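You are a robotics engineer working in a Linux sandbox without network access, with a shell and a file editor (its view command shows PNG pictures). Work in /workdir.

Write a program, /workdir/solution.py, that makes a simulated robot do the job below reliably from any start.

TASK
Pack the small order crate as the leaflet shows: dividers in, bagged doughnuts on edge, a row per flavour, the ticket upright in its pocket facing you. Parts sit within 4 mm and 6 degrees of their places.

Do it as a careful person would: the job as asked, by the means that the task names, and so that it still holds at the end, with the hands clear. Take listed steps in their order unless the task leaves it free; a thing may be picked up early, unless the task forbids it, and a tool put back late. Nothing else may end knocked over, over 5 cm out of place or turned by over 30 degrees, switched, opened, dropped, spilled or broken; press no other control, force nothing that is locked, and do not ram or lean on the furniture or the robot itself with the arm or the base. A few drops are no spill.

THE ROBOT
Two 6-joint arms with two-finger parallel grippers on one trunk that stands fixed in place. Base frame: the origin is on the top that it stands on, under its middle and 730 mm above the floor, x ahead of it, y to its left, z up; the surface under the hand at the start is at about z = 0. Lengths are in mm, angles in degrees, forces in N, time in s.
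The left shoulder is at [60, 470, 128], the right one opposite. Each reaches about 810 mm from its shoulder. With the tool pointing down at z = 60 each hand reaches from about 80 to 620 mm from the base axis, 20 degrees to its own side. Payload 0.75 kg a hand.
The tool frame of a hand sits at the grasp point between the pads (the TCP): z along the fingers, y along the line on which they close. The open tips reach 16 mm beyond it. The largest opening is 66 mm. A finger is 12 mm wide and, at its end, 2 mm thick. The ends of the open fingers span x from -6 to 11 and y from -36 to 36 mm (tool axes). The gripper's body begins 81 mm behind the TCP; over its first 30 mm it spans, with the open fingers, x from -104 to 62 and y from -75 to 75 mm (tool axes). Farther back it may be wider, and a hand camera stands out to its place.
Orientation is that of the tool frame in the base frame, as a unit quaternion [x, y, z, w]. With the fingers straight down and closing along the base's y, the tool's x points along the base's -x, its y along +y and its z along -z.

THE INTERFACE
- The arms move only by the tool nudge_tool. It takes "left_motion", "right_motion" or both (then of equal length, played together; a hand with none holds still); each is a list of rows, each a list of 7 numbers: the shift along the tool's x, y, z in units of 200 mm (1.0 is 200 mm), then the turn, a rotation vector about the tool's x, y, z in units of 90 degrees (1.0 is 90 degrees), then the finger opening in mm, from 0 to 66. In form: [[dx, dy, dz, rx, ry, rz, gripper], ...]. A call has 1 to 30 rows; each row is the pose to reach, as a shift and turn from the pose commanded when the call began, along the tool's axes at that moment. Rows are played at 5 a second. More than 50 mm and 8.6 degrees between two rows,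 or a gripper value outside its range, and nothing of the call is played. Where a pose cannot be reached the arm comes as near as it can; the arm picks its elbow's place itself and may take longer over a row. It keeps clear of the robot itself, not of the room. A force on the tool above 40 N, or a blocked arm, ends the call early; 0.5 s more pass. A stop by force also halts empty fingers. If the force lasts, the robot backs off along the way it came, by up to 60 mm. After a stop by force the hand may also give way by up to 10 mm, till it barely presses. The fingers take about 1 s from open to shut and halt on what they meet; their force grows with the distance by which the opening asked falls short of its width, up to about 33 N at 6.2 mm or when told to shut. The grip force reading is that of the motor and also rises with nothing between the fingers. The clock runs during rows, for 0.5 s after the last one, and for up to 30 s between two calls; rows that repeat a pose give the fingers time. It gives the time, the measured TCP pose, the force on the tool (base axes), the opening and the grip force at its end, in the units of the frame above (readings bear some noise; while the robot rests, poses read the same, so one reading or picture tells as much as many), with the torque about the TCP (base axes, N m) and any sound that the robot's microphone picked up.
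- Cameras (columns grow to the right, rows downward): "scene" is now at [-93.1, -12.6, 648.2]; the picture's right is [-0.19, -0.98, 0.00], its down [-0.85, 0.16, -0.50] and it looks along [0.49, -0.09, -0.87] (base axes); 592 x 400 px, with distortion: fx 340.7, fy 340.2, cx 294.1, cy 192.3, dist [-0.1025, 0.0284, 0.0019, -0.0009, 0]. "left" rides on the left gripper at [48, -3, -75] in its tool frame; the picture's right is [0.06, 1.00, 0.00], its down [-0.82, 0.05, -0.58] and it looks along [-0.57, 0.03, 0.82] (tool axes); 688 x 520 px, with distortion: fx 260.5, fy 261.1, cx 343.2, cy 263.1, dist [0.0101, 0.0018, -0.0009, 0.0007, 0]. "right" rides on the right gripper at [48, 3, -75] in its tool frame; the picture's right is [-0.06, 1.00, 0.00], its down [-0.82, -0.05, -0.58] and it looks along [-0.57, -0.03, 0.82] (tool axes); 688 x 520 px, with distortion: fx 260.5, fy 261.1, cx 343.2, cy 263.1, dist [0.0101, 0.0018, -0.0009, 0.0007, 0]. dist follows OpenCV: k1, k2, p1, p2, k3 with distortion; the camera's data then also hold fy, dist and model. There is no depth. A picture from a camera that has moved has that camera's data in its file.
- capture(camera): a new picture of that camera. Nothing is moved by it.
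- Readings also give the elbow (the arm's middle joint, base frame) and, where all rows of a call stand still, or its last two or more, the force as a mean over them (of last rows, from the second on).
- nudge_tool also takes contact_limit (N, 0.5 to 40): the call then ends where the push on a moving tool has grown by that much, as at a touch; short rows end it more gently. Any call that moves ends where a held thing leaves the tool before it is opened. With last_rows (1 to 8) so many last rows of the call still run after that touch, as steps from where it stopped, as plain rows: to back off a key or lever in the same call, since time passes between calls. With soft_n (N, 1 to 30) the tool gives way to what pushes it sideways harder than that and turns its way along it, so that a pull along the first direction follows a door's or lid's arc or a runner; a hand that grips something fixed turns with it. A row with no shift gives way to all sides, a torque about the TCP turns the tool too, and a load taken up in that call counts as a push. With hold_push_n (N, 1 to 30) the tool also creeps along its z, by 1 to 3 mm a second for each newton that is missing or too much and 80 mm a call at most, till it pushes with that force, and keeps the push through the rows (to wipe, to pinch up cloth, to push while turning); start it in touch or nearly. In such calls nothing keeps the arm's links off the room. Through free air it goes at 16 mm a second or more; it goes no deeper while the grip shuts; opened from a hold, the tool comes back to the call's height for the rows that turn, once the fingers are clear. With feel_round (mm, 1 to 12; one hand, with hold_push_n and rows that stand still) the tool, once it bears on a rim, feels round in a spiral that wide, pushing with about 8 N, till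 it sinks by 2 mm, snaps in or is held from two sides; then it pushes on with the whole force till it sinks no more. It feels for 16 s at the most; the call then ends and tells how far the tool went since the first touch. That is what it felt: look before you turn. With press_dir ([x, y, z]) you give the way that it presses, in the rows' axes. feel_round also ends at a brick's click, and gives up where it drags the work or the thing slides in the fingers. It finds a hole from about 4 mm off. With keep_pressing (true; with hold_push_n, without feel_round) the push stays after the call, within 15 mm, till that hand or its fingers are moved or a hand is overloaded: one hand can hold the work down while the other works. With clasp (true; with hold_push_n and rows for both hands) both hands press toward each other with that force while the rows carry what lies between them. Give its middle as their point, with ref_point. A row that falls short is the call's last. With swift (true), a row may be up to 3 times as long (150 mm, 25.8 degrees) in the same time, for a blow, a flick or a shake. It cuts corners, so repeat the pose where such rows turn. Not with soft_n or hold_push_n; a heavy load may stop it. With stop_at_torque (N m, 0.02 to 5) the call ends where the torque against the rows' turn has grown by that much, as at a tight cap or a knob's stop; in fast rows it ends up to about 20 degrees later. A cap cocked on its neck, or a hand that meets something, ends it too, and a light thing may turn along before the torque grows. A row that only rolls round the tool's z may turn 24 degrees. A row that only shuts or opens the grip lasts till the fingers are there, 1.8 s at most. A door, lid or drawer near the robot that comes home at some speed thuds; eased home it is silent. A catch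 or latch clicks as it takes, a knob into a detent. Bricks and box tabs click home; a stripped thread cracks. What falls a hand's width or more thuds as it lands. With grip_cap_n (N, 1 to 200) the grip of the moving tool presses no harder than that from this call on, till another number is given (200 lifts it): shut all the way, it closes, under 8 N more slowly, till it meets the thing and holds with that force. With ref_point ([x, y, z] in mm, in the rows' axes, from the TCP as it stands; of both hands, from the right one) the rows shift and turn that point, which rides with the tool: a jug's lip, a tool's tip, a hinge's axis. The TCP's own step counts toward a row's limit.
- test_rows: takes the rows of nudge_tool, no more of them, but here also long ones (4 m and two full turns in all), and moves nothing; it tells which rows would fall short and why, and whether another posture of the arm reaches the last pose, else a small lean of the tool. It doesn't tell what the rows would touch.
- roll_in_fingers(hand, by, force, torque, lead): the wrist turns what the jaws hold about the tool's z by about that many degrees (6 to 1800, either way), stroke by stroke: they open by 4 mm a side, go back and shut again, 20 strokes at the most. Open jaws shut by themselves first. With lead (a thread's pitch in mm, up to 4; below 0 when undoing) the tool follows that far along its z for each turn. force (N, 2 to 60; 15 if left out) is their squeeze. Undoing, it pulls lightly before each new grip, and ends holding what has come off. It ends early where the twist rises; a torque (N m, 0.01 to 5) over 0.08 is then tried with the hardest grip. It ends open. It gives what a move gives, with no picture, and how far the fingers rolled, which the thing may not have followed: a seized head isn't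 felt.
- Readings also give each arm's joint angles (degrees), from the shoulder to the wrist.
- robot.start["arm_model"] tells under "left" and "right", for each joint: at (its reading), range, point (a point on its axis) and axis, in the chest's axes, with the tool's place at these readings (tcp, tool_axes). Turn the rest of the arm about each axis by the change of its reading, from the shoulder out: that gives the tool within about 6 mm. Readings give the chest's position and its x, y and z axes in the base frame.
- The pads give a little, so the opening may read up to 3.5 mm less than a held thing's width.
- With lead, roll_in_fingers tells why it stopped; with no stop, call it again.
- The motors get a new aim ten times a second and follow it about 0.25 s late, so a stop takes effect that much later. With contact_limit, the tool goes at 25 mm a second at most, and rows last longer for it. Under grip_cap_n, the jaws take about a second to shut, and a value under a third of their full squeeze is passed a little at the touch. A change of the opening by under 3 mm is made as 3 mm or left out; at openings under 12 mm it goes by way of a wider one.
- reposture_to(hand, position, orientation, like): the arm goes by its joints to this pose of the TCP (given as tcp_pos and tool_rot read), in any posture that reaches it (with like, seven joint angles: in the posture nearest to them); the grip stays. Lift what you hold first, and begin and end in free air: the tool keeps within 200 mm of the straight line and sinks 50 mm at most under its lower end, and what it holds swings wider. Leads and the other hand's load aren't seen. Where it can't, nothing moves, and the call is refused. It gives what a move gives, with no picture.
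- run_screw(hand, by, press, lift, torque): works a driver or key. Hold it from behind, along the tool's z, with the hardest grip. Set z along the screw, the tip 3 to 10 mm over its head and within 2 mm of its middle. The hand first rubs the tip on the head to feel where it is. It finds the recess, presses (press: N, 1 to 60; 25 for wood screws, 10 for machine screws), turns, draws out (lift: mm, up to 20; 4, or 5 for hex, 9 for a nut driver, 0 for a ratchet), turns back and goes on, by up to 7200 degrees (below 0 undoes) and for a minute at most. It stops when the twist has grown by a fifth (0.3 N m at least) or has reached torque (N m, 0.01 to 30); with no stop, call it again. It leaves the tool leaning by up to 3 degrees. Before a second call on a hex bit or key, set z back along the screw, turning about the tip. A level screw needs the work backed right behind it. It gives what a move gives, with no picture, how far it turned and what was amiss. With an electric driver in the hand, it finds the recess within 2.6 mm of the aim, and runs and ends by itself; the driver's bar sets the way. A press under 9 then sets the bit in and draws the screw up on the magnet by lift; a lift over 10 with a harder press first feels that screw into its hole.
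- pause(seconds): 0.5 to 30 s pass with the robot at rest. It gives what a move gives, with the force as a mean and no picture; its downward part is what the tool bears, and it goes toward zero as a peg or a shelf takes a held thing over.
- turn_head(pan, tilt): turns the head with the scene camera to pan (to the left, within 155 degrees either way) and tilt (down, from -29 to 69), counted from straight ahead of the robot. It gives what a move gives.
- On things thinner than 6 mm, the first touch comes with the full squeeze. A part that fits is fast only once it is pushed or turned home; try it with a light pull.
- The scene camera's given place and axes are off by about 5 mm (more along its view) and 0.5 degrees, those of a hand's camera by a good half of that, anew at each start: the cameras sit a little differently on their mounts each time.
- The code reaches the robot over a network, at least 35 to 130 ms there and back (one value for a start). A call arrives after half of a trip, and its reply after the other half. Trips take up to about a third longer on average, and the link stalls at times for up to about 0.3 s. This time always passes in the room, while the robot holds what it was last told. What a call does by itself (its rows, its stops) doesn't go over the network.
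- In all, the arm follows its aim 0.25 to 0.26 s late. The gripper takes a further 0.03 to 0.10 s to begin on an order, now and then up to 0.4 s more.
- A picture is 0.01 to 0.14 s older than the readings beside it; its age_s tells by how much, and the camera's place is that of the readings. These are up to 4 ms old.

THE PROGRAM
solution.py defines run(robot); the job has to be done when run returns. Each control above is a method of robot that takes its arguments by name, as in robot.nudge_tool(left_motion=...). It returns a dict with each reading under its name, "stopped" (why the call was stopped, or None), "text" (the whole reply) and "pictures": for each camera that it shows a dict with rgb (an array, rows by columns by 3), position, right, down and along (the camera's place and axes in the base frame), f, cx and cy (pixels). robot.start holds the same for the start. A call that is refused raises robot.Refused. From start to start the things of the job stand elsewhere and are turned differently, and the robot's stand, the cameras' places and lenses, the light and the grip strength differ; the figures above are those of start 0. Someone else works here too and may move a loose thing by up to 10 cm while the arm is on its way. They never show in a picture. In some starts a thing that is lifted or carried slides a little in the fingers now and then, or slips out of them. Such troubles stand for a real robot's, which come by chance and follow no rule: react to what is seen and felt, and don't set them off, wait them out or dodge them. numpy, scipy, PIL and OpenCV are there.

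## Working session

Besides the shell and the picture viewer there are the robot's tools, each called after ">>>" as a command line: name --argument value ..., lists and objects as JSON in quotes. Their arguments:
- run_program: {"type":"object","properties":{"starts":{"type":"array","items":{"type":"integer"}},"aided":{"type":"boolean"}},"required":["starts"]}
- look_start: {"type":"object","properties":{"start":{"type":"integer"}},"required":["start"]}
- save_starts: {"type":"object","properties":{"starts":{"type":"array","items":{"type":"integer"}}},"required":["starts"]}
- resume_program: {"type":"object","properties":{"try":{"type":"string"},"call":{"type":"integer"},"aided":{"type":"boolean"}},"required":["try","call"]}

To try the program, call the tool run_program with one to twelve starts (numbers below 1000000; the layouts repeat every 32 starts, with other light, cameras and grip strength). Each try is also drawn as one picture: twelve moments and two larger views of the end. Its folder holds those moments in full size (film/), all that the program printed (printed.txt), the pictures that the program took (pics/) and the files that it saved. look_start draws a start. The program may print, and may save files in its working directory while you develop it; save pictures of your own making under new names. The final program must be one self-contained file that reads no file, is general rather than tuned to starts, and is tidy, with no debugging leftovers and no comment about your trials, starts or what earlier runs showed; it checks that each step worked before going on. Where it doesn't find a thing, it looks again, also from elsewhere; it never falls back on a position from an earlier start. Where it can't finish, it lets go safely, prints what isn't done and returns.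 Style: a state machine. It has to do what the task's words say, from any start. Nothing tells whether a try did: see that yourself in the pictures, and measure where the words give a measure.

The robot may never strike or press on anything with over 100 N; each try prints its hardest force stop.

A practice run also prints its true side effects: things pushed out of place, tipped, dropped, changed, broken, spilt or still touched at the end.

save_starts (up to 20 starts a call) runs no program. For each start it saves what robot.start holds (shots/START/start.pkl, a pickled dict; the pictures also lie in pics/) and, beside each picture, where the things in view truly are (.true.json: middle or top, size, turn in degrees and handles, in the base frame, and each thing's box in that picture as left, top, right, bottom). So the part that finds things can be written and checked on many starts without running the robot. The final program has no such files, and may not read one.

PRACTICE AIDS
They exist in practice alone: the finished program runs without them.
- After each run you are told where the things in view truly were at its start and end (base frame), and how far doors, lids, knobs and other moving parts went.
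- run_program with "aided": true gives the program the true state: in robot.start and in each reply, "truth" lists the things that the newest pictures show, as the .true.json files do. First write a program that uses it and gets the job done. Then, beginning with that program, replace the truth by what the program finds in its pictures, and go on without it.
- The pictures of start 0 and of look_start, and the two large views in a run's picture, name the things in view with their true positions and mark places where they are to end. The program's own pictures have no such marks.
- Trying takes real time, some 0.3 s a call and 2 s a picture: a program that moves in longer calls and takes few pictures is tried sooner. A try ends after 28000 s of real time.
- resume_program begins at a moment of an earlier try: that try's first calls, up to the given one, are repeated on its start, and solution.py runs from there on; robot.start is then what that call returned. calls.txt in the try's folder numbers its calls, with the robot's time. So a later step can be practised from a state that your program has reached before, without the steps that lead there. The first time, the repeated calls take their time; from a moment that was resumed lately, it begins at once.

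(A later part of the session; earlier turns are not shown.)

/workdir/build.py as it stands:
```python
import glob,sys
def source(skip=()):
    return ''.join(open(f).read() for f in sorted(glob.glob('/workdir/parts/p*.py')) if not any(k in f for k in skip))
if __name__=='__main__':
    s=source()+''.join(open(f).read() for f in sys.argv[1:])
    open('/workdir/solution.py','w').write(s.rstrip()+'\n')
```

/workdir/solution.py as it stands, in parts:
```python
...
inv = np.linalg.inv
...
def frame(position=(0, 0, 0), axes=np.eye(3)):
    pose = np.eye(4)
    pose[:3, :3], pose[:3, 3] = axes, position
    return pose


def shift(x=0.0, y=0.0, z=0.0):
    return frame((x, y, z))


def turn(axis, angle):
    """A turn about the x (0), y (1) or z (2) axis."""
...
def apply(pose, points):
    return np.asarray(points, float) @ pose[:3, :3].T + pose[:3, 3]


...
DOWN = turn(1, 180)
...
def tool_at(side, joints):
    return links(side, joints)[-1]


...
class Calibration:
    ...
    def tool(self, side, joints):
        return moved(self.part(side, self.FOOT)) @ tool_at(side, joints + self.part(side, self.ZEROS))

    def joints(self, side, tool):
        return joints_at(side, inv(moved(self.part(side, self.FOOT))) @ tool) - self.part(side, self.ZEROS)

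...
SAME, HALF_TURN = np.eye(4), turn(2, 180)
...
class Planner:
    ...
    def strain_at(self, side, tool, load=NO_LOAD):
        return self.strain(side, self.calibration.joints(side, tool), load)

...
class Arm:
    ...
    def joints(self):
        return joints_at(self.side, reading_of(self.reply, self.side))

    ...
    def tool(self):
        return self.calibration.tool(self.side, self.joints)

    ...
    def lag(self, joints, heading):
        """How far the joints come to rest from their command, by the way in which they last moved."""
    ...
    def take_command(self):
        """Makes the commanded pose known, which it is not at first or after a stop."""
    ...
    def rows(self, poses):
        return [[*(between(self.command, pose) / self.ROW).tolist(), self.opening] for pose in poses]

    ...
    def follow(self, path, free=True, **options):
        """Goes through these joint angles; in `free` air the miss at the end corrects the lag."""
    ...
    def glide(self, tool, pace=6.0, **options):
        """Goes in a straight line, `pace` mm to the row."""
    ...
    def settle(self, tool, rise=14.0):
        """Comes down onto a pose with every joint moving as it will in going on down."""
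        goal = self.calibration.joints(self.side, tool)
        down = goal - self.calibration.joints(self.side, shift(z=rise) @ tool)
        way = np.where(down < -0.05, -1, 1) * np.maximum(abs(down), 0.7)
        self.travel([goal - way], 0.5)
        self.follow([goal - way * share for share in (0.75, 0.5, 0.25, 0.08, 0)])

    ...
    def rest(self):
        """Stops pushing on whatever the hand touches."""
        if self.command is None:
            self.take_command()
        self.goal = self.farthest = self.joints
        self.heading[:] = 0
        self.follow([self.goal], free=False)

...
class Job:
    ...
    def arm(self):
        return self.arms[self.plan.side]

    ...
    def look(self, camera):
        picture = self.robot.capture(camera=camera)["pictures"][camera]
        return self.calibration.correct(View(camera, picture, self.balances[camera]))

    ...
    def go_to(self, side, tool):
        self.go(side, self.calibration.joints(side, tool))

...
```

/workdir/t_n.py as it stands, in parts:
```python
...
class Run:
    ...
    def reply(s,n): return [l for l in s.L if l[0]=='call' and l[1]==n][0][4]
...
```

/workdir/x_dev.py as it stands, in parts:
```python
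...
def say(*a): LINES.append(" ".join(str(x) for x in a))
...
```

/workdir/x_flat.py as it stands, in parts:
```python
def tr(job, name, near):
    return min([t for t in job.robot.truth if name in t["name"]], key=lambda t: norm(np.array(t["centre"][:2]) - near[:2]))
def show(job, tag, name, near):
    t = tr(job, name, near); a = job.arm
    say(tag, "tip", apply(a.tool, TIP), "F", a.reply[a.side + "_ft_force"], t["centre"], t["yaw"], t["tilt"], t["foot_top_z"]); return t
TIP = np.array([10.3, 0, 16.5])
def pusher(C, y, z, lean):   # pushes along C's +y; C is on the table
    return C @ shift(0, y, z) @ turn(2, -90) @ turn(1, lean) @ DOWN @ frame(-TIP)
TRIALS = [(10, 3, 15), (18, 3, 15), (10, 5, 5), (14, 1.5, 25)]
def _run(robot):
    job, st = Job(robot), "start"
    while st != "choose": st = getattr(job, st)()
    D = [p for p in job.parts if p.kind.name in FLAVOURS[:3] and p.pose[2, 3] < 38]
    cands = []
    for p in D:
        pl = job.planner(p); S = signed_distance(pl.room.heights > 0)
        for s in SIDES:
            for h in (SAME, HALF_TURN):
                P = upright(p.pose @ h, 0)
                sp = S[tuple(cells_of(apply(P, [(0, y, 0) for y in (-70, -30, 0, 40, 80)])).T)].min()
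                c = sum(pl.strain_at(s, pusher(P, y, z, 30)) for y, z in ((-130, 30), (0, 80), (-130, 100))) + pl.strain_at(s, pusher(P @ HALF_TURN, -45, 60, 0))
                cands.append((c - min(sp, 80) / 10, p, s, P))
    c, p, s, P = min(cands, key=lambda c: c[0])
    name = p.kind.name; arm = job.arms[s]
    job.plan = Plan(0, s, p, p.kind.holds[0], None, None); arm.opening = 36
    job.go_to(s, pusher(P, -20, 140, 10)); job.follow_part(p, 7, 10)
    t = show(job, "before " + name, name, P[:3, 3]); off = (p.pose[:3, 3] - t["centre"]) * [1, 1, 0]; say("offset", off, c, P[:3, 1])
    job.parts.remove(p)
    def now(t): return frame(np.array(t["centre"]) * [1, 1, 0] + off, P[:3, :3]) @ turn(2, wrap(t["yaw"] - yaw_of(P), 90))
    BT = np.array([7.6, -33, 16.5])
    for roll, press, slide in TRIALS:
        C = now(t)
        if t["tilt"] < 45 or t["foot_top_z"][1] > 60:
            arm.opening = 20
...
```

```bash
cd /workdir
python - <<'E'
s=open('x_flat.py').read()
a=s.index('TRIALS =');b=s.index('def _run')
s=s[:a]+'''def toppler(C, y, z, lean): return C @ shift(0, y, z) @ turn(2, 90) @ turn(1, lean) @ DOWN @ frame(-TIP)
TRIALS = [(6, 4, 0), (6, 2, 0), (9, 4, 0), (4, 3, 10), (12, 4, 0)]
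'''+s[b:]
s=s.replace("c = sum(pl.strain_at(s, pusher(P, y, z, 30)) for y, z in ((-130, 30), (0, 80), (-130, 100))) + pl.strain_at(s, pusher(P @ HALF_TURN, -45, 60, 0))",
 "c = sum(pl.strain_at(s, toppler(P, y, z, 0)) for y, z in ((-50, 41), (0, 15), (-50, 100), (48, 66)))")
s=s.replace("job.go_to(s, pusher(P, -20, 140, 10))","job.go_to(s, toppler(P, 0, 140, 0))")
a=s.index("    BT = ")
s=s[:a]+'''    for d, press, lean in TRIALS:
        C = now(t)
        if t["foot_top_z"][1] > 60:
            arm.opening = 20
            for y, z in ((35, 110), (35, 66), (-12, 66), (0, 110)): arm.glide(toppler(C, y, z, 0), 4)
            job.look(s); t = show(job, "knocked", name, C[:3, 3]); C = now(t)
            if t["foot_top_z"][1] > 60: continue
        say("TRIAL", d, press, lean)
        def at(a, dz=0, dy=0):
            y, z = apply(turn(0, -a), (0, -d, 41 + dz))[1:]
            return toppler(C, 36 + y + dy, z, lean)
        arm.opening = 20
        arm.glide(at(0, 60), 8); job.look(s)
        arm.settle(at(0, 8)); t = show(job, "over", name, C[:3, 3])
        arm.glide(at(0, -press), 2, free=False); t = show(job, "press z %.1f" % (arm.tool[2, 3] - at(0)[2, 3]), name, C[:3, 3])
        try:
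            last = 0
            for a in (10, 20, 35, 50, 70):
                arm.follow([job.calibration.joints(s, at(b, -press)) for b in np.arange(last + 2.5, a + 1, 2.5)], free=False); last = a
                t = show(job, "arc %d" % a, name, np.array(t["centre"]))
        except Stopped as e: say("stopped", e)
        arm.glide(at(70, -press, 25), 3, free=False); t = show(job, "away", name, np.array(t["centre"]))
        arm.glide(shift(z=90) @ arm.tool, 6); job.look(s); t = show(job, "after", name, np.array(t["centre"]))
'''
open('x_flat.py','w').write(s)
E
python build.py x_dev.py x_flat.py && python -c "import ast;ast.parse(open('solution.py').read())"
```

```text
(no output)
```

>>> run_program --starts '[2]' --aided true

```text
start 2: the program ran to its end; ended at 228 s after 98 calls; force stops 0; side effects: none; picture: runs/020_start2/film.png
truly, at the start (base frame, mm): small order crate middle [332.0, -70.0, 37.0], turned -90.0 degrees; sealed strawberry doughnut middle [271.0, 135.0, 40.0], turned -90.0 degrees; sealed strawberry doughnut middle [449.0, 333.0, 36.0], turned -73.0 degrees; sealed strawberry doughnut middle [158.0, -27.0, 36.0], turned 91.0 degrees; sealed chocolate doughnut middle [217.0, 349.0, 36.0], turned -54.0 degrees; sealed chocolate doughnut middle [143.0, 179.0, 36.0], turned -136.0 degrees; sealed chocolate doughnut middle [195.0, -384.0, 36.0], turned -150.0 degrees; sealed pineapple doughnut middle [563.0, 194.0, 36.0], turned 13.0 degrees; sealed pineapple doughnut middle [139.0, -264.0, 36.0], turned 44.0 degrees; sealed pineapple doughnut middle [466.0, -257.0, 36.0], turned -78.0 degrees; crate divider middle [302.0, -476.0, 46.0], turned -91.0 degrees; crate divider middle [301.0, -516.0, 46.0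], turned -91.0 degrees; order ticket middle [302.0, 357.0, 39.0], turned -79.0 degrees; sealed blueberry doughnut middle [328.0, 135.0, 40.0], turned -90.0 degrees; sealed blueberry doughnut middle [385.0, -359.0, 40.0], turned -90.0 degrees; ribbed steel tray middle [328.0, 177.0, 8.0], turned -90.0 degrees
truly, at the end (base frame, mm): small order crate middle [332.0, -70.0, 37.0], turned -90.0 degrees; sealed strawberry doughnut middle [271.0, 135.0, 40.0], turned -90.0 degrees; sealed strawberry doughnut middle [449.0, 333.0, 36.0], turned -73.0 degrees; sealed strawberry doughnut middle [158.0, -27.0, 36.0], turned 91.0 degrees; sealed chocolate doughnut middle [217.0, 349.0, 36.0], turned -54.0 degrees; sealed chocolate doughnut middle [143.0, 179.0, 36.0], turned -136.0 degrees; sealed chocolate doughnut middle [195.0, -385.0, 36.0], turned -150.0 degrees; sealed pineapple doughnut middle [563.0, 194.0, 36.0], turned 13.0 degrees; sealed pineapple doughnut middle [190.0, -316.0, 21.0], turned 41.0 degrees; sealed pineapple doughnut middle [466.0, -257.0, 36.0], turned -78.0 degrees; crate divider middle [302.0, -476.0, 46.0], turned -91.0 degrees; crate divider middle [301.0, -516.0, 46.0], turned -91.0 degrees; order ticket middle [302.0, 357.0, 39.0], turned -79.0 degrees; ribbed steel tray middle [328.0, -317.0, 8.0], turned -90.0 degrees; sealed blueberry doughnut middle [385.0, -359.0, 40.0], turned -90.0 degrees; divider holder middle [302.0, -496.0, 13.0], turned -91.0 degrees
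448.3/1 365.5/1 120.4/1 134.9/0 167.3/0 280.2/46 310.5/46 347.6/46 183.2/90 172.4/12 131.6/12 446.7/11
cpu 28
```

```bash
cd /workdir && cat runs/020_start2/notes.txt | tail -n +29 | cut -c1-170
```

```text
      ticket [304.1 357.2] true-err [0.2 2.1 0.  1.6] tilt 0
[28] part 0.56 score 0.56 [-1.6 -2.5  0.   0.   0.   4. ] true-err [-1.4  1.5  0.   1.5] tilt 0
before pineapple tip [ 137.3 -262.6  139.9] F [2.1, 2.5, 0.1] [139.0, -264.0, 36.0] 44.0 0 [0.0, 72.0]
offset [-2.   0.1  0. ] 0.44999998807907104 [-0.7  0.7  0. ]
knocked tip [ 137.4 -263.7  109.2] F [1.2, 0.1, -1.2] [190.0, -316.0, 21.0] 41.0 90 [0.0, 41.0]
TRIAL 6 4 0
over tip [ 167.9 -293.5   48.8] F [0.2, 0.7, 2.4] [190.0, -316.0, 21.0] 41.0 90 [0.0, 41.0]
press z -4.7 tip [ 169.3 -292.3   36.4] F [0.2, -0.5, 1.9] [190.0, -316.0, 21.0] 41.0 90 [0.0, 41.0]
arc 10 tip [ 164.9 -287.4   37.5] F [-0.4, -2.5, 0.5] [190.0, -316.0, 21.0] 41.0 90 [0.0, 41.0]
arc 20 tip [ 160.8 -282.7   36.4] F [-0.5, -2.8, 0.6] [190.0, -316.0, 21.0] 41.0 90 [0.0, 41.0]
arc 35 tip [ 154.5 -275.5   33.7] F [-0.2, -2.3, 0.8] [190.0, -316.0, 21.0] 41.0 90 [0.0, 41.0]
arc 50 tip [ 148.6 -269.6   28.9] F [-0.7, -2.8, 0.8] [190.0, -316.0, 21.0] 41.0 90 [0.0, 41.0]
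arc 70 tip [ 143.3 -264.5   18.4] F [1.3, -0.9, 1.6] [190.0, -316.0, 21.0] 41.0 90 [0.0, 41.0]
away tip [ 126.9 -245.2   18.1] F [-0.9, -2.7, -0.2] [190.0, -316.0, 21.0] 41.0 90 [0.0, 41.0]
after tip [ 126.6 -245.5  107.2] F [0.5, 0.5, -1.8] [190.0, -316.0, 21.0] 41.0 90 [0.0, 41.0]
TRIAL 6 2 0
over tip [ 168.6 -293.2   49.1] F [0.5, 0.9, 1.3] [190.0, -316.0, 21.0] 41.0 90 [0.0, 41.0]
press z -2.5 tip [ 168.3 -293.3   38.5] F [0.1, -1.1, 0.2] [190.0, -316.0, 21.0] 41.0 90 [0.0, 41.0]
arc 10 tip [ 164.6 -286.5   39.8] F [-1.1, -2.5, 0.3] [190.0, -316.0, 21.0] 41.0 90 [0.0, 41.0]
arc 20 tip [ 160.4 -283.5   39. ] F [-0.4, -2.1, -0.2] [190.0, -316.0, 21.0] 41.0 90 [0.0, 41.0]
arc 35 tip [ 153.9 -275.7   35.2] F [-1.0, -1.7, -0.3] [190.0, -316.0, 21.0] 41.0 90 [0.0, 41.0]
arc 50 tip [ 148.2 -268.8   29.7] F [-0.1, -1.6, 0.9] [190.0, -316.0, 21.0] 41.0 90 [0.0, 41.0]
arc 70 tip [ 141.6 -262.6   18.9] F [0.5, -0.2, 1.7] [190.0, -316.0, 21.0] 41.0 90 [0.0, 41.0]
away tip [ 125.3 -242.8   19.2] F [0.4, -2.5, -0.4] [190.0, -316.0, 21.0] 41.0 90 [0.0, 41.0]
after tip [ 124.2 -241.7  108.9] F [-0.7, 0.1, -2.4] [190.0, -316.0, 21.0] 41.0 90 [0.0, 41.0]
TRIAL 9 4 0
over tip [ 170.3 -295.5   50. ] F [0.4, 0.2, 2.4] [190.0, -316.0, 21.0] 41.0 90 [0.0, 41.0]
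press z -4.0 tip [ 170.3 -295.9   37.1] F [1.1, 0.7, 1.9] [190.0, -316.0, 21.0] 41.0 90 [0.0, 41.0]
arc 10 tip [ 165.3 -291.5   37. ] F [-1.0, -2.5, 0.1] [190.0, -316.0, 21.0] 41.0 90 [0.0, 41.0]
arc 20 tip [ 161.6 -285.4   37.3] F [-0.6, -2.1, -0.3] [190.0, -316.0, 21.0] 41.0 90 [0.0, 41.0]
arc 35 tip [ 156.5 -277.9   35.5] F [-0.7, -3.8, -0.5] [190.0, -316.0, 21.0] 41.0 90 [0.0, 41.0]
arc 50 tip [ 151.3 -269.6   32.1] F [-1.4, -0.9, 1.1] [190.0, -316.0, 21.0] 41.0 90 [0.0, 41.0]
arc 70 tip [ 144.2 -264.    22.7] F [0.0, 0.1, 1.8] [190.0, -316.0, 21.0] 41.0 90 [0.0, 41.0]
away tip [ 127.4 -246.5   21.1] F [-0.6, -2.1, -0.2] [190.0, -316.0, 21.0] 41.0 90 [0.0, 41.0]
after tip [ 126.3 -245.6  111. ] F [0.3, 0.6, -0.8] [190.0, -316.0, 21.0] 41.0 90 [0.0, 41.0]
TRIAL 4 3 10
over tip [ 167.5 -291.1   48.8] F [0.3, 1.3, 0.9] [190.0, -316.0, 21.0] 41.0 90 [0.0, 41.0]
press z -3.3 tip [ 166.7 -291.5   37.7] F [0.1, 0.1, 2.0] [190.0, -316.0, 21.0] 41.0 90 [0.0, 41.0]
arc 10 tip [ 161.3 -286.5   38.6] F [-0.7, -2.1, -0.5] [190.0, -316.0, 21.0] 41.0 90 [0.0, 41.0]
arc 20 tip [ 157.  -282.2   38.1] F [-0.6, -2.8, -0.4] [190.0, -316.0, 21.0] 41.0 90 [0.0, 41.0]
arc 35 tip [ 152.3 -274.4   33.5] F [-1.3, -2.3, 0.2] [190.0, -316.0, 21.0] 41.0 90 [0.0, 41.0]
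arc 50 tip [ 146.3 -269.    27.8] F [-0.9, -2.6, 0.5] [190.0, -316.0, 21.0] 41.0 90 [0.0, 41.0]
arc 70 tip [ 142.4 -260.4   17.4] F [0.2, 0.3, 2.3] [190.0, -316.0, 21.0] 41.0 90 [0.0, 41.0]
away tip [ 126.  -243.8   16.4] F [-0.9, -3.0, 0.7] [190.0, -316.0, 21.0] 41.0 90 [0.0, 41.0]
after tip [ 124.5 -244.7  106.1] F [0.4, 0.8, -1.8] [190.0, -316.0, 21.0] 41.0 90 [0.0, 41.0]
TRIAL 12 4 0
over tip [ 171.8 -297.2   48.9] F [0.4, 0.7, 1.8] [190.0, -316.0, 21.0] 41.0 90 [0.0, 41.0]
press z -4.5 tip [ 172.3 -297.6   36.5] F [0.1, 0.1, 5.4] [190.0, -316.0, 21.0] 41.0 90 [0.0, 41.0]
arc 10 tip [ 167.7 -293.8   38.1] F [-0.6, -1.8, -1.2] [190.0, -316.0, 21.0] 41.0 90 [0.0, 41.0]
arc 20 tip [ 164.2 -288.5   39.4] F [-0.4, -2.3, -1.0] [190.0, -316.0, 21.0] 41.0 90 [0.0, 41.0]
arc 35 tip [ 158.6 -280.1   37.2] F [-1.1, -2.8, -0.5] [190.0, -316.0, 21.0] 41.0 90 [0.0, 41.0]
arc 50 tip [ 151.9 -272.    32.8] F [-0.4, -2.8, 0.9] [190.0, -316.0, 21.0] 41.0 90 [0.0, 41.0]
arc 70 tip [ 146.4 -263.9   24.8] F [-0.7, -0.9, 0.3] [190.0, -316.0, 21.0] 41.0 90 [0.0, 41.0]
away tip [ 128.  -246.5   23.1] F [-0.4, -2.4, -0.2] [190.0, -316.0, 21.0] 41.0 90 [0.0, 41.0]
after tip [ 128.7 -246.8  112.4] F [0.1, 1.1, -3.0] [190.0, -316.0, 21.0] 41.0 90 [0.0, 41.0]
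```

```bash
cd /workdir && python - <<'E'
s=open('x_flat.py').read()
s=s.replace("TRIALS = [(6, 4, 0), (6, 2, 0), (9, 4, 0), (4, 3, 10), (12, 4, 0)]","TRIALS = [(8, 0, 2), (8, 0, 4), (5, 0, 3), (12, 0, 3), (8, 9, 0), (16, 0, 3)]")
s=s.replace("for d, press, lean in TRIALS:","lean = 0\n    for d, press, push in TRIALS:").replace('say("TRIAL", d, press, lean)','say("TRIAL", d, press, push)')
a=s.index("        arm.glide(at(0, -press), 2")
s=s[:a]+'''        if push:
            arm.glide(at(0, 0), 2, free=False)
            path = [arm.goal] * 6 + [job.calibration.joints(s, at(0, 0, y)) for y in np.linspace(0, 42, 22)[1:]]
            arm.follow(path, free=False, hold_push_n=push); t = show(job, "pushed", name, np.array(t["centre"]))
            say(arm.reply["text"][:400])
            arm.command = None; arm.rest()
            arm.glide(frame(25 * C[:3, 1] + 4 * Z) @ arm.tool, 3, free=False); t = show(job, "away", name, np.array(t["centre"]))
        else:
            arm.glide(at(0, -press), 2, free=False); t = show(job, "press z %.1f" % (arm.tool[2, 3] - at(0)[2, 3]), name, C[:3, 3])
            last = 0
            for a in (10, 20, 35, 50, 70):
                arm.follow([job.calibration.joints(s, at(b, -press)) for b in np.arange(last + 2.5, a + 1, 2.5)], free=False); last = a
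                t = show(job, "arc %d" % a, name, np.array(t["centre"]))
            arm.glide(at(70, -press, 25), 3, free=False); t = show(job, "away", name, np.array(t["centre"]))
        arm.glide(shift(z=90) @ arm.tool, 6); job.look(s); t = show(job, "after", name, np.array(t["centre"]))
'''
open('x_flat.py','w').write(s)
E
python build.py x_dev.py x_flat.py && python -c "import ast;ast.parse(open('solution.py').read())"
```

```text
(no output)
```

>>> run_program --starts '[2]' --aided true

```text
start 2: the program ran to its end; ended at 240 s after 100 calls; force stops 0; side effects: none; picture: runs/021_start2/film.png
truly, at the start (base frame, mm): small order crate middle [332.0, -70.0, 37.0], turned -90.0 degrees; sealed strawberry doughnut middle [271.0, 135.0, 40.0], turned -90.0 degrees; sealed strawberry doughnut middle [449.0, 333.0, 36.0], turned -73.0 degrees; sealed strawberry doughnut middle [158.0, -27.0, 36.0], turned 91.0 degrees; sealed chocolate doughnut middle [217.0, 349.0, 36.0], turned -54.0 degrees; sealed chocolate doughnut middle [143.0, 179.0, 36.0], turned -136.0 degrees; sealed chocolate doughnut middle [195.0, -384.0, 36.0], turned -150.0 degrees; sealed pineapple doughnut middle [563.0, 194.0, 36.0], turned 13.0 degrees; sealed pineapple doughnut middle [139.0, -264.0, 36.0], turned 44.0 degrees; sealed pineapple doughnut middle [466.0, -257.0, 36.0], turned -78.0 degrees; crate divider middle [302.0, -476.0, 46.0], turned -91.0 degrees; crate divider middle [301.0, -516.0, 46.0], turned -91.0 degrees; order ticket middle [302.0, 357.0, 39.0], turned -79.0 degrees; sealed blueberry doughnut middle [328.0, 135.0, 40.0], turned -90.0 degrees; sealed blueberry doughnut middle [385.0, -359.0, 40.0], turned -90.0 degrees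; ribbed steel tray middle [328.0, 177.0, 8.0], turned -90.0 degrees
truly, at the end (base frame, mm): small order crate middle [332.0, -70.0, 37.0], turned -90.0 degrees; sealed strawberry doughnut middle [271.0, 135.0, 40.0], turned -90.0 degrees; sealed strawberry doughnut middle [555.0, 376.0, 21.0], turned -62.0 degrees; sealed strawberry doughnut middle [158.0, -27.0, 36.0], turned 91.0 degrees; sealed chocolate doughnut middle [217.0, 349.0, 36.0], turned -54.0 degrees; sealed chocolate doughnut middle [143.0, 179.0, 36.0], turned -136.0 degrees; sealed chocolate doughnut middle [195.0, -384.0, 36.0], turned -150.0 degrees; sealed pineapple doughnut middle [563.0, 194.0, 36.0], turned 13.0 degrees; sealed pineapple doughnut middle [139.0, -264.0, 36.0], turned 44.0 degrees; sealed pineapple doughnut middle [466.0, -257.0, 36.0], turned -78.0 degrees; crate divider middle [302.0, -476.0, 46.0], turned -91.0 degrees; crate divider middle [301.0, -516.0, 46.0], turned -91.0 degrees; order ticket middle [302.0, 357.0, 39.0], turned -79.0 degrees; piston middle [448.0, 500.0, 62.0], turned -90.0 degrees; ticket holder middle [302.0, 357.0, 12.0], turned -79.0 degrees; piston holder middle [448.0, 500.0, 11.0], turned -90.0 degrees
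448.3/1 365.5/1 120.4/1 134.9/0 167.3/0 280.2/46 310.5/46 347.6/46 172.9/46 172.4/12 131.6/12 446.7/11
cpu 28
```

```bash
cd /workdir && cat runs/021_start2/notes.txt | tail -n +30 | cut -c1-270
```

```text
[27] part 0.53 score 0.52 [-4.3 -8.   0.   0.   0.   7.3] true-err [-5.8 -4.4  0.  -0. ] tilt 0
before strawberry tip [446.6 331.4 140.2] F [3.9, -1.6, 0.9] [449.0, 333.0, 36.0] -73.0 0 [0.0, 72.0]
offset [ 5.9 -4.3  0. ] 0.75 [-1.  -0.2  0. ]
knocked tip [455.  328.9 108.6] F [-0.2, 0.6, -2.5] [518.0, 355.0, 21.0] -72.0 90 [0.0, 41.0]
TRIAL 8 0 2
over tip [497.8 342.4  49.5] F [1.7, -0.4, 2.5] [518.0, 355.0, 21.0] -72.0 90 [0.0, 41.0]
pushed tip [456.5 328.8   8.4] F [3.6, -0.4, 0.1] [522.0, 357.0, 21.0] -71.0 90 [0.0, 41.0]
time_s: 116.6
left_tcp_pos: [441.4, 334.0, 25.8]
left_tool_rot: [0.984, 0.175, -0.014, -0.01]
left_ft_force: [3.6, -0.4, 0.1]
left_ft_torque: [-0.01, 0.09, -0.01]
left_grip_width: 20.0
left_gripper_force: 0.0
left_joint angles: [19.7, 20.3, 0.0, 102.7, -0.3, 59.0, -140.0]
left_elbow: [211.1, 416.0, 389.0]
right_tcp_pos: [399.7, -470.5, 337.5]
right_tool_rot: [0.004, 0.964, 0.001, 0.265]
right_ft_f
away tip [433.6 320.7  13.3] F [4.0, -1.3, -0.5] [522.0, 357.0, 21.0] -71.0 90 [0.0, 41.0]
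after tip [433.5 321.4 102.5] F [-0.2, 0.4, -2.3] [522.0, 357.0, 21.0] -71.0 90 [0.0, 41.0]
TRIAL 8 0 4
over tip [501.9 344.2  49. ] F [0.8, -0.5, 1.1] [522.0, 357.0, 21.0] -71.0 90 [0.0, 41.0]
pushed tip [467.6 332.7  -0.6] F [7.4, 1.1, 5.9] [535.0, 361.0, 21.0] -69.0 90 [0.0, 41.0]
time_s: 139.0
left_tcp_pos: [452.0, 337.9, 16.4]
left_tool_rot: [0.983, 0.182, -0.001, -0.005]
left_ft_force: [7.4, 1.1, 5.9]
left_ft_torque: [0.14, 0.03, -0.04]
left_grip_width: 20.0
left_gripper_force: 0.1
left_joint angles: [18.8, 21.8, 0.0, 102.4, -0.6, 56.2, -139.9]
left_elbow: [217.9, 416.2, 385.0]
right_tcp_pos: [399.4, -470.5, 338.0]
right_tool_rot: [0.004, 0.964, 0.001, 0.266]
right_ft_fo
away tip [444.7 324.1   4. ] F [4.7, -1.8, -0.9] [535.0, 361.0, 21.0] -69.0 90 [0.0, 41.0]
after tip [446.2 323.   93.9] F [-0.1, 0.3, -2.4] [535.0, 361.0, 21.0] -69.0 90 [0.0, 41.0]
TRIAL 5 0 3
over tip [512.7 345.5  49.9] F [1.1, -0.4, 1.4] [535.0, 361.0, 21.0] -69.0 90 [0.0, 41.0]
pushed tip [477.1 332.7  -0.8] F [7.1, 1.0, 5.3] [545.0, 363.0, 21.0] -71.0 90 [0.0, 41.0]
time_s: 161.6
left_tcp_pos: [461.6, 337.6, 16.2]
left_tool_rot: [0.98, 0.2, 0.001, -0.006]
left_ft_force: [7.1, 1.0, 5.3]
left_ft_torque: [0.11, 0.08, -0.07]
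left_grip_width: 20.0
left_gripper_force: 0.0
left_joint angles: [18.5, 23.2, 0.0, 100.0, -0.7, 57.1, -138.1]
left_elbow: [223.9, 415.0, 379.9]
right_tcp_pos: [399.3, -470.5, 338.3]
right_tool_rot: [0.004, 0.964, 0.001, 0.266]
right_ft_force:
away tip [453.8 322.7   4.3] F [3.9, -1.1, -0.4] [545.0, 363.0, 21.0] -71.0 90 [0.0, 41.0]
after tip [453.3 322.1  95. ] F [0.6, -0.4, -2.4] [545.0, 363.0, 21.0] -71.0 90 [0.0, 41.0]
TRIAL 12 0 3
over tip [528.2 350.4  48.7] F [0.7, 0.4, 1.4] [545.0, 363.0, 21.0] -71.0 90 [0.0, 41.0]
pushed tip [486.3 337.3   0.1] F [4.5, -0.8, -1.0] [549.0, 369.0, 21.0] -70.0 90 [0.0, 41.0]
time_s: 184.3
left_tcp_pos: [471.0, 342.5, 17.6]
left_tool_rot: [0.983, 0.182, -0.014, -0.009]
left_ft_force: [4.5, -0.8, -1.0]
left_ft_torque: [0.01, 0.06, -0.06]
left_grip_width: 20.0
left_gripper_force: 0.1
left_joint angles: [17.3, 25.1, 0.0, 96.5, -0.2, 60.3, -141.6]
left_elbow: [233.0, 415.9, 373.9]
right_tcp_pos: [399.2, -470.5, 338.4]
right_tool_rot: [0.005, 0.964, 0.001, 0.266]
right_ft_f
away tip [462.5 329.8   4.8] F [4.2, -1.7, -1.0] [549.0, 369.0, 21.0] -70.0 90 [0.0, 41.0]
after tip [463.7 329.7  96.2] F [0.3, 0.1, -2.1] [549.0, 369.0, 21.0] -70.0 90 [0.0, 41.0]
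TRIAL 8 9 0
over tip [528.6 356.2  49. ] F [0.6, -0.5, 1.8] [549.0, 369.0, 21.0] -70.0 90 [0.0, 41.0]
press z -5.8 tip [529.3 355.4  35.2] F [-0.8, 0.0, 12.4] [549.0, 369.0, 21.0] -70.0 89 [0.0, 42.0]
arc 10 tip [523.6 353.8  33.7] F [4.9, -2.1, -0.1] [549.0, 369.0, 21.0] -69.0 90 [0.0, 41.0]
arc 20 tip [518.3 351.3  33.8] F [4.8, -1.3, 0.0] [549.0, 369.0, 21.0] -69.0 90 [0.0, 41.0]
arc 35 tip [510.3 348.8  31.4] F [3.7, -0.7, -0.7] [549.0, 369.0, 21.0] -69.0 90 [0.0, 41.0]
arc 50 tip [503.4 346.4  28.4] F [3.8, -1.7, -0.7] [549.0, 369.0, 21.0] -69.0 90 [0.0, 41.0]
arc 70 tip [495.2 344.   18.7] F [3.9, -0.6, 0.0] [549.0, 369.0, 21.0] -69.0 90 [0.0, 41.0]
away tip [471.5 334.3  19.2] F [4.3, -0.9, -0.5] [549.0, 369.0, 21.0] -69.0 90 [0.0, 41.0]
after tip [472.2 334.4 110.6] F [-0.2, 0.4, -2.9] [549.0, 369.0, 21.0] -69.0 90 [0.0, 41.0]
TRIAL 16 0 3
over tip [535.4 358.1  48.5] F [0.8, -0.7, 1.0] [549.0, 369.0, 21.0] -69.0 90 [0.0, 41.0]
pushed tip [496.4 343.8   6.9] F [4.0, -0.6, -0.8] [555.0, 376.0, 21.0] -62.0 90 [0.0, 41.0]
time_s: 231.3
left_tcp_pos: [481.0, 348.7, 24.4]
left_tool_rot: [0.98, 0.197, -0.013, -0.008]
left_ft_force: [4.0, -0.6, -0.8]
left_ft_torque: [0.02, 0.06, -0.05]
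left_grip_width: 20.0
left_gripper_force: 0.0
left_joint angles: [16.1, 25.7, 0.0, 94.0, -0.2, 62.1, -141.1]
left_elbow: [237.1, 418.9, 372.0]
right_tcp_pos: [399.1, -470.5, 338.6]
right_tool_rot: [0.004, 0.964, 0.001, 0.267]
right_ft_fo
away tip [474.5 334.6  12.5] F [3.4, -1.6, -1.0] [555.0, 376.0, 21.0] -62.0 90 [0.0, 41.0]
after tip [475.  334.5 103.8] F [-0.8, 0.3, -1.6] [555.0, 376.0, 21.0] -62.0 90 [0.0, 41.0]
```

```bash
cd /workdir && python - <<'E'
s=open('x_flat.py').read()
a=s.index("    lean = 0\n")
s=s[:a]+'''    C = now(t); arm.opening = 0
    for y, z in ((35, 110), (35, 66), (-12, 66), (0, 110)): arm.glide(toppler(C, y, z, 0), 4)
    job.look(s); t = show(job, "knocked", name, C[:3, 3])
    def rel(tag):
        t = tr(job, name, C[:3, 3]); K = now(t)
        say(tag, "tip in C", apply(inv(K) @ arm.tool, TIP), "F", K[:3, :3].T @ arm.reply[arm.side + "_ft_force"], "moved", apply(inv(C), K[:3, 3])[:2], t["yaw"], t["tilt"], t["foot_top_z"]); return t
    for H in (SAME, HALF_TURN):
        for z in (10, 22, 30, 35):
            C = now(t) ; K = C @ H
            arm.glide(toppler(K, 46, 70, 0) if H is SAME else shift(z=0) @ toppler(C, -46 + 5.4, 70, 0), 8)
            if H is not SAME: break
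            arm.settle(toppler(K, 46, z, 0)); arm.glide(toppler(K, 29, z, 0), 2, free=False); t = rel("side %d" % z)
            arm.glide(toppler(K, 44, z, 0), 4); arm.glide(toppler(K, 44, 70, 0), 8)
    for d in (36, 24, 18, 14, 11, 8, 5, 2, 72 - 24, 72 - 18, 72 - 12, 72 - 8):
        C = now(t)
        arm.glide(toppler(C, 36 - d, 60, 0), 8); arm.settle(toppler(C, 36 - d, 47, 0))
        for z in (40, 36, 32):
            arm.glide(toppler(C, 36 - d, z, 0), 2, free=False); t = rel("top d %d z %d" % (d, z))
            if arm.reply[arm.side + "_ft_force"][2] > 8: break
        if d in (14, 5): job.look(s)
        arm.glide(toppler(C, 36 - d, 60, 0), 8)
'''
open('x_flat.py','w').write(s)
E
python build.py x_dev.py x_flat.py && python -c "import ast;ast.parse(open('solution.py').read())"
```

```text
(no output)
```

>>> run_program --starts '[2]' --aided true

```text
start 2: the program ran to its end; ended at 267 s after 133 calls; force stops 0; side effects: none; picture: runs/022_start2/film.png
truly, at the start (base frame, mm): small order crate middle [332.0, -70.0, 37.0], turned -90.0 degrees; sealed strawberry doughnut middle [271.0, 135.0, 40.0], turned -90.0 degrees; sealed strawberry doughnut middle [449.0, 333.0, 36.0], turned -73.0 degrees; sealed strawberry doughnut middle [158.0, -27.0, 36.0], turned 91.0 degrees; sealed chocolate doughnut middle [217.0, 349.0, 36.0], turned -54.0 degrees; sealed chocolate doughnut middle [143.0, 179.0, 36.0], turned -136.0 degrees; sealed chocolate doughnut middle [195.0, -384.0, 36.0], turned -150.0 degrees; sealed pineapple doughnut middle [563.0, 194.0, 36.0], turned 13.0 degrees; sealed pineapple doughnut middle [139.0, -264.0, 36.0], turned 44.0 degrees; sealed pineapple doughnut middle [466.0, -257.0, 36.0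], turned -78.0 degrees; crate divider middle [302.0, -476.0, 46.0], turned -91.0 degrees; crate divider middle [301.0, -516.0, 46.0], turned -91.0 degrees; order ticket middle [302.0, 357.0, 39.0], turned -79.0 degrees; sealed blueberry doughnut middle [328.0, 135.0, 40.0], turned -90.0 degrees; sealed blueberry doughnut middle [385.0, -359.0, 40.0], turned -90.0 degrees; ribbed steel tray middle [328.0, 177.0, 8.0], turned -90.0 degrees
truly, at the end (base frame, mm): small order crate middle [332.0, -70.0, 37.0], turned -90.0 degrees; sealed strawberry doughnut middle [271.0, 135.0, 40.0], turned -90.0 degrees; sealed strawberry doughnut middle [449.0, 333.0, 36.0], turned -73.0 degrees; sealed strawberry doughnut middle [158.0, -27.0, 36.0], turned 91.0 degrees; sealed chocolate doughnut middle [217.0, 349.0, 36.0], turned -54.0 degrees; sealed chocolate doughnut middle [143.0, 179.0, 36.0], turned -136.0 degrees; sealed chocolate doughnut middle [198.0, -412.0, 36.0], turned -159.0 degrees; sealed pineapple doughnut middle [563.0, 194.0, 36.0], turned 13.0 degrees; sealed pineapple doughnut middle [192.0, -353.0, 21.0], turned 21.0 degrees; sealed pineapple doughnut middle [466.0, -257.0, 36.0], turned -78.0 degrees; crate divider middle [302.0, -476.0, 46.0], turned -91.0 degrees; crate divider middle [301.0, -516.0, 46.0], turned -91.0 degrees; order ticket middle [302.0, 357.0, 39.0], turned -79.0 degrees; ribbed steel tray middle [329.0, -317.0, 8.0], turned -90.0 degrees; divider holder middle [302.0, -496.0, 13.0], turned -91.0 degrees; sealed blueberry doughnut middle [386.0, -359.0, 40.0], turned -90.0 degrees
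448.3/1 365.5/1 120.4/1 134.9/0 167.3/0 280.2/46 310.5/46 347.6/46 216.0/90 172.4/12 131.6/12 446.7/11
cpu 28
```

```bash
cd /workdir && cat runs/022_start2/notes.txt | tail -n +30 | cut -c1-170
```

```text
[28] part 0.56 score 0.56 [-2.2 -2.2  0.   0.   0.   5.6] true-err [-1.3  2.2  0.   1.9] tilt 0
before pineapple tip [ 136.9 -261.1  140.6] F [2.0, 2.3, 0.3] [139.0, -264.0, 36.0] 44.0 0 [0.0, 72.0]
offset [-2.5  0.7  0. ] 0.44999998807907104 [-0.6  0.8  0. ]
knocked tip [ 136.6 -263.2  108.8] F [1.1, 0.2, -2.7] [191.0, -316.0, 21.0] 39.0 90 [0.0, 41.0]
side 10 tip in C [ 5.5 38.3 10.1] F [ 3.1  2.  -1.7] moved [-6.3 -7.8] 36.0 90 [0.0, 41.0]
side 22 tip in C [ 0.9 36.1 22.8] F [ 2.3  1.4 -0.3] moved [-4.7 -6.5] 31.0 90 [0.0, 41.0]
side 30 tip in C [ 1.1 34.3 30.2] F [ 2.4  1.2 -0.9] moved [-3.1 -5.1] 27.0 90 [0.0, 41.0]
side 35 tip in C [-0.8 28.8 35.4] F [ 2.1  2.2 -0.8] moved [0. 0.] 26.0 90 [0.0, 41.0]
top d 36 z 40 tip in C [-0.2 -0.3 40.5] F [-0.3  0.4  5.3] moved [0. 0.] 26.0 90 [0.0, 41.0]
top d 36 z 36 tip in C [ 0.3 -0.1 40.2] F [-9.5 -1.4 31.7] moved [0. 0.] 26.0 90 [0.0, 41.0]
top d 24 z 40 tip in C [-0.8 12.2 40.6] F [0.1 0.6 1.9] moved [ 0.9 -0.4] 26.0 90 [0.0, 41.0]
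top d 24 z 36 tip in C [-1.  11.9 40.4] F [-7.9 -1.9 32.4] moved [1.3 0.5] 26.0 89 [0.0, 42.0]
top d 18 z 40 tip in C [ 0.1 17.  40.5] F [-2.   0.5  9.7] moved [-0.9  0.4] 26.0 90 [0.0, 41.0]
top d 14 z 40 tip in C [-1.  22.3 40.4] F [0.4 0.  2. ] moved [-0.4 -0.9] 26.0 90 [0.0, 41.0]
top d 14 z 36 tip in C [ 0.9 23.  38.1] F [-1.2  0.9  7.7] moved [-0.4 -0.9] 26.0 90 [0.0, 41.0]
top d 14 z 32 tip in C [ 0.8 30.5 32.5] F [ 0.5 -0.6  2.9] moved [-1.3 -7.2] 24.0 75 [-5.0, 56.0]
top d 11 z 40 tip in C [ 1.7 30.5 39.2] F [-0.   0.2  1.4] moved [-3.4 -5.1] 22.0 90 [0.0, 41.0]
top d 11 z 36 tip in C [ 2.3 30.2 35.7] F [-0.5 -0.2  1.9] moved [-3.4 -5.1] 22.0 90 [0.0, 41.0]
top d 11 z 32 tip in C [ 2.7 30.5 33.9] F [0.5 1.6 7.8] moved [-2.9 -4.2] 21.0 87 [-1.0, 45.0]
top d 8 z 40 tip in C [ 0.8 28.5 40.4] F [ 0.7 -0.4  1.3] moved [-0.4 -0.9] 22.0 90 [0.0, 41.0]
top d 8 z 36 tip in C [ 1.  29.  36.1] F [ 0.8 -0.3  1.6] moved [-0.4 -0.9] 22.0 90 [0.0, 41.0]
top d 8 z 32 tip in C [ 1.4 29.9 34. ] F [0.5 1.4 7.6] moved [0. 0.] 21.0 87 [-2.0, 45.0]
top d 5 z 40 tip in C [ 1.8 32.2 40. ] F [ 0.2 -0.2  1.8] moved [-0.7 -1.9] 22.0 90 [0.0, 41.0]
top d 5 z 36 tip in C [ 1.6 31.3 36.6] F [ 0.1 -0.4  1.6] moved [-0.7 -1.9] 22.0 90 [0.0, 41.0]
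top d 5 z 32 tip in C [ 1.5 31.5 33.4] F [ 0.4 -0.   5.7] moved [-0.4 -0.9] 21.0 88 [-1.0, 43.0]
top d 2 z 40 tip in C [ 1.9 35.  40.4] F [ 0.5 -0.9  2.6] moved [-0.4 -0.9] 22.0 90 [0.0, 41.0]
top d 2 z 36 tip in C [ 1.3 34.8 35.2] F [-0.1  0.8  1.9] moved [-0.4 -0.9] 22.0 90 [0.0, 41.0]
top d 2 z 32 tip in C [ 0.6 34.4 32.7] F [ 0.9 -0.1  1.5] moved [-0.4 -0.9] 22.0 90 [0.0, 41.0]
top d 48 z 40 tip in C [ -0.3 -11.7  40.6] F [-1.2  0.9  9.4] moved [-0. -0.] 22.0 90 [0.0, 41.0]
top d 54 z 40 tip in C [ -0.2 -18.2  40.4] F [-1.1  0.   9.3] moved [-0. -0.] 22.0 90 [0.0, 41.0]
top d 60 z 40 tip in C [  0.1 -23.8  40.7] F [0.8 0.6 4.4] moved [-0.9  0.4] 22.0 90 [0.0, 41.0]
top d 60 z 36 tip in C [ -0.4 -23.1  40.1] F [-6.3 -0.4 25.2] moved [ 0.9 -0.4] 22.0 91 [-1.0, 42.0]
top d 64 z 40 tip in C [  0.5 -28.3  40.6] F [0.1 2.4 8.5] moved [-0.9  0.4] 21.0 90 [0.0, 41.0]
```

```bash
cd /workdir
python - <<'E'
s=open('x_flat.py').read()
a=s.index("    C = now(t); arm.opening = 0")
s=s[:a]+'''    def rel(tag):
        t = tr(job, name, arm.tool[:3, 3]); K = now(t)
        say(tag, "tip in C", apply(inv(C) @ arm.tool, TIP), "F", C[:3, :3].T @ arm.reply[arm.side + "_ft_force"], "moved", apply(inv(C), K[:3, 3])[:2], t["yaw"], t["tilt"], t["foot_top_z"]); return t
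    for r, push, opening in ((18, 3, 16), (14, 5, 16), (18, 7, 16), (10, 5, 16)):
        C = now(t); arm.opening = opening
        if t["foot_top_z"][1] > 60:
            for y, z in ((35, 110), (35, 66), (2, 66), (2, 110)): arm.glide(toppler(C, y, z, 0), 4)
            job.look(s); t = show(job, "knocked", name, C[:3, 3]); C = now(t)
        say("TRIAL", r, push)
        arm.glide(toppler(C, r, 70, 0), 8); arm.settle(toppler(C, r, 47, 0)); arm.glide(toppler(C, r, 42, 0), 2, free=False)
        def go(ys):
            base = arm.tool @ frame(TIP)
            arm.command = None; arm.take_command()
            y0 = apply(inv(C), base[:3, 3])[1]
            arm.follow([arm.goal] * 4 + [job.calibration.joints(s, frame(C[:3, 1] * (y - y0)) @ base @ frame(-TIP)) for y in ys], free=False, hold_push_n=push, keep_pressing=True)
        path = [arm.goal] * 5 + [job.calibration.joints(s, toppler(C, y, 42, 0)) for y in np.linspace(r, 70, 25)[1:]]
        poses = [tool_at(s, j - arm.lag(j, 0)) for j in path]
        for k in range(0, 29, 6):
            part = poses[k:k + 6]
            arm.command = poses[max(k - 1, 0)] if k else arm.command
            arm.reply = robot.nudge_tool(**{s + "_motion": arm.rows(part)}, hold_push_n=push, keep_pressing=True); t = rel("row %d" % k)
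            if apply(arm.tool, TIP)[2] < 10: break
        arm.command = None; arm.rest()
        arm.glide(frame(25 * C[:3, 1] + 4 * Z) @ arm.tool, 3, free=False); t = rel("away")
        arm.glide(shift(z=90) @ arm.tool, 6); job.look(s); t = rel("after")
'''
s=s.replace("cands.append((c - min(sp, 80) / 10, p, s, P))","cands.append((c - min(sp, 80) / 10 + 5 * (p.kind.name != 'strawberry'), p, s, P))")
open('x_flat.py','w').write(s)
E
python build.py x_dev.py x_flat.py && python -c "import ast;ast.parse(open('solution.py').read())"
```

```text
(no output)
```

>>> run_program --starts '[2]' --aided true

```text
start 2: the program ran to its end; ended at 209 s after 90 calls; force stops 0; side effects: none; picture: runs/023_start2/film.png
truly, at the start (base frame, mm): small order crate middle [332.0, -70.0, 37.0], turned -90.0 degrees; sealed strawberry doughnut middle [271.0, 135.0, 40.0], turned -90.0 degrees; sealed strawberry doughnut middle [449.0, 333.0, 36.0], turned -73.0 degrees; sealed strawberry doughnut middle [158.0, -27.0, 36.0], turned 91.0 degrees; sealed chocolate doughnut middle [217.0, 349.0, 36.0], turned -54.0 degrees; sealed chocolate doughnut middle [143.0, 179.0, 36.0], turned -136.0 degrees; sealed chocolate doughnut middle [195.0, -384.0, 36.0], turned -150.0 degrees; sealed pineapple doughnut middle [563.0, 194.0, 36.0], turned 13.0 degrees; sealed pineapple doughnut middle [139.0, -264.0, 36.0], turned 44.0 degrees; sealed pineapple doughnut middle [466.0, -257.0, 36.0], turned -78.0 degrees; crate divider middle [302.0, -476.0, 46.0], turned -91.0 degrees; crate divider middle [301.0, -516.0, 46.0], turned -91.0 degrees; order ticket middle [302.0, 357.0, 39.0], turned -79.0 degrees; sealed blueberry doughnut middle [328.0, 135.0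, 40.0], turned -90.0 degrees; sealed blueberry doughnut middle [385.0, -359.0, 40.0], turned -90.0 degrees; ribbed steel tray middle [328.0, 177.0, 8.0], turned -90.0 degrees
truly, at the end (base frame, mm): small order crate middle [332.0, -70.0, 37.0], turned -90.0 degrees; sealed strawberry doughnut middle [271.0, 135.0, 40.0], turned -90.0 degrees; sealed strawberry doughnut middle [505.0, 343.0, 21.0], turned -80.0 degrees; sealed strawberry doughnut middle [158.0, -27.0, 36.0], turned 91.0 degrees; sealed chocolate doughnut middle [217.0, 349.0, 36.0], turned -54.0 degrees; sealed chocolate doughnut middle [143.0, 179.0, 36.0], turned -136.0 degrees; sealed chocolate doughnut middle [195.0, -384.0, 36.0], turned -150.0 degrees; sealed pineapple doughnut middle [563.0, 194.0, 36.0], turned 13.0 degrees; sealed pineapple doughnut middle [139.0, -264.0, 36.0], turned 44.0 degrees; sealed pineapple doughnut middle [466.0, -257.0, 36.0], turned -78.0 degrees; crate divider middle [302.0, -476.0, 46.0], turned -91.0 degrees; crate divider middle [301.0, -516.0, 46.0], turned -91.0 degrees; order ticket middle [302.0, 357.0, 39.0], turned -79.0 degrees; piston middle [448.0, 500.0, 62.0], turned -90.0 degrees; piston holder middle [448.0, 500.0, 11.0], turned -90.0 degrees; pump barrel middle [448.0, 580.0, 38.0], turned -90.0 degrees
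448.3/1 365.5/1 120.4/1 134.9/0 167.3/0 280.2/46 310.5/46 347.6/46 172.9/46 172.4/12 131.6/12 446.7/11
cpu 31
```

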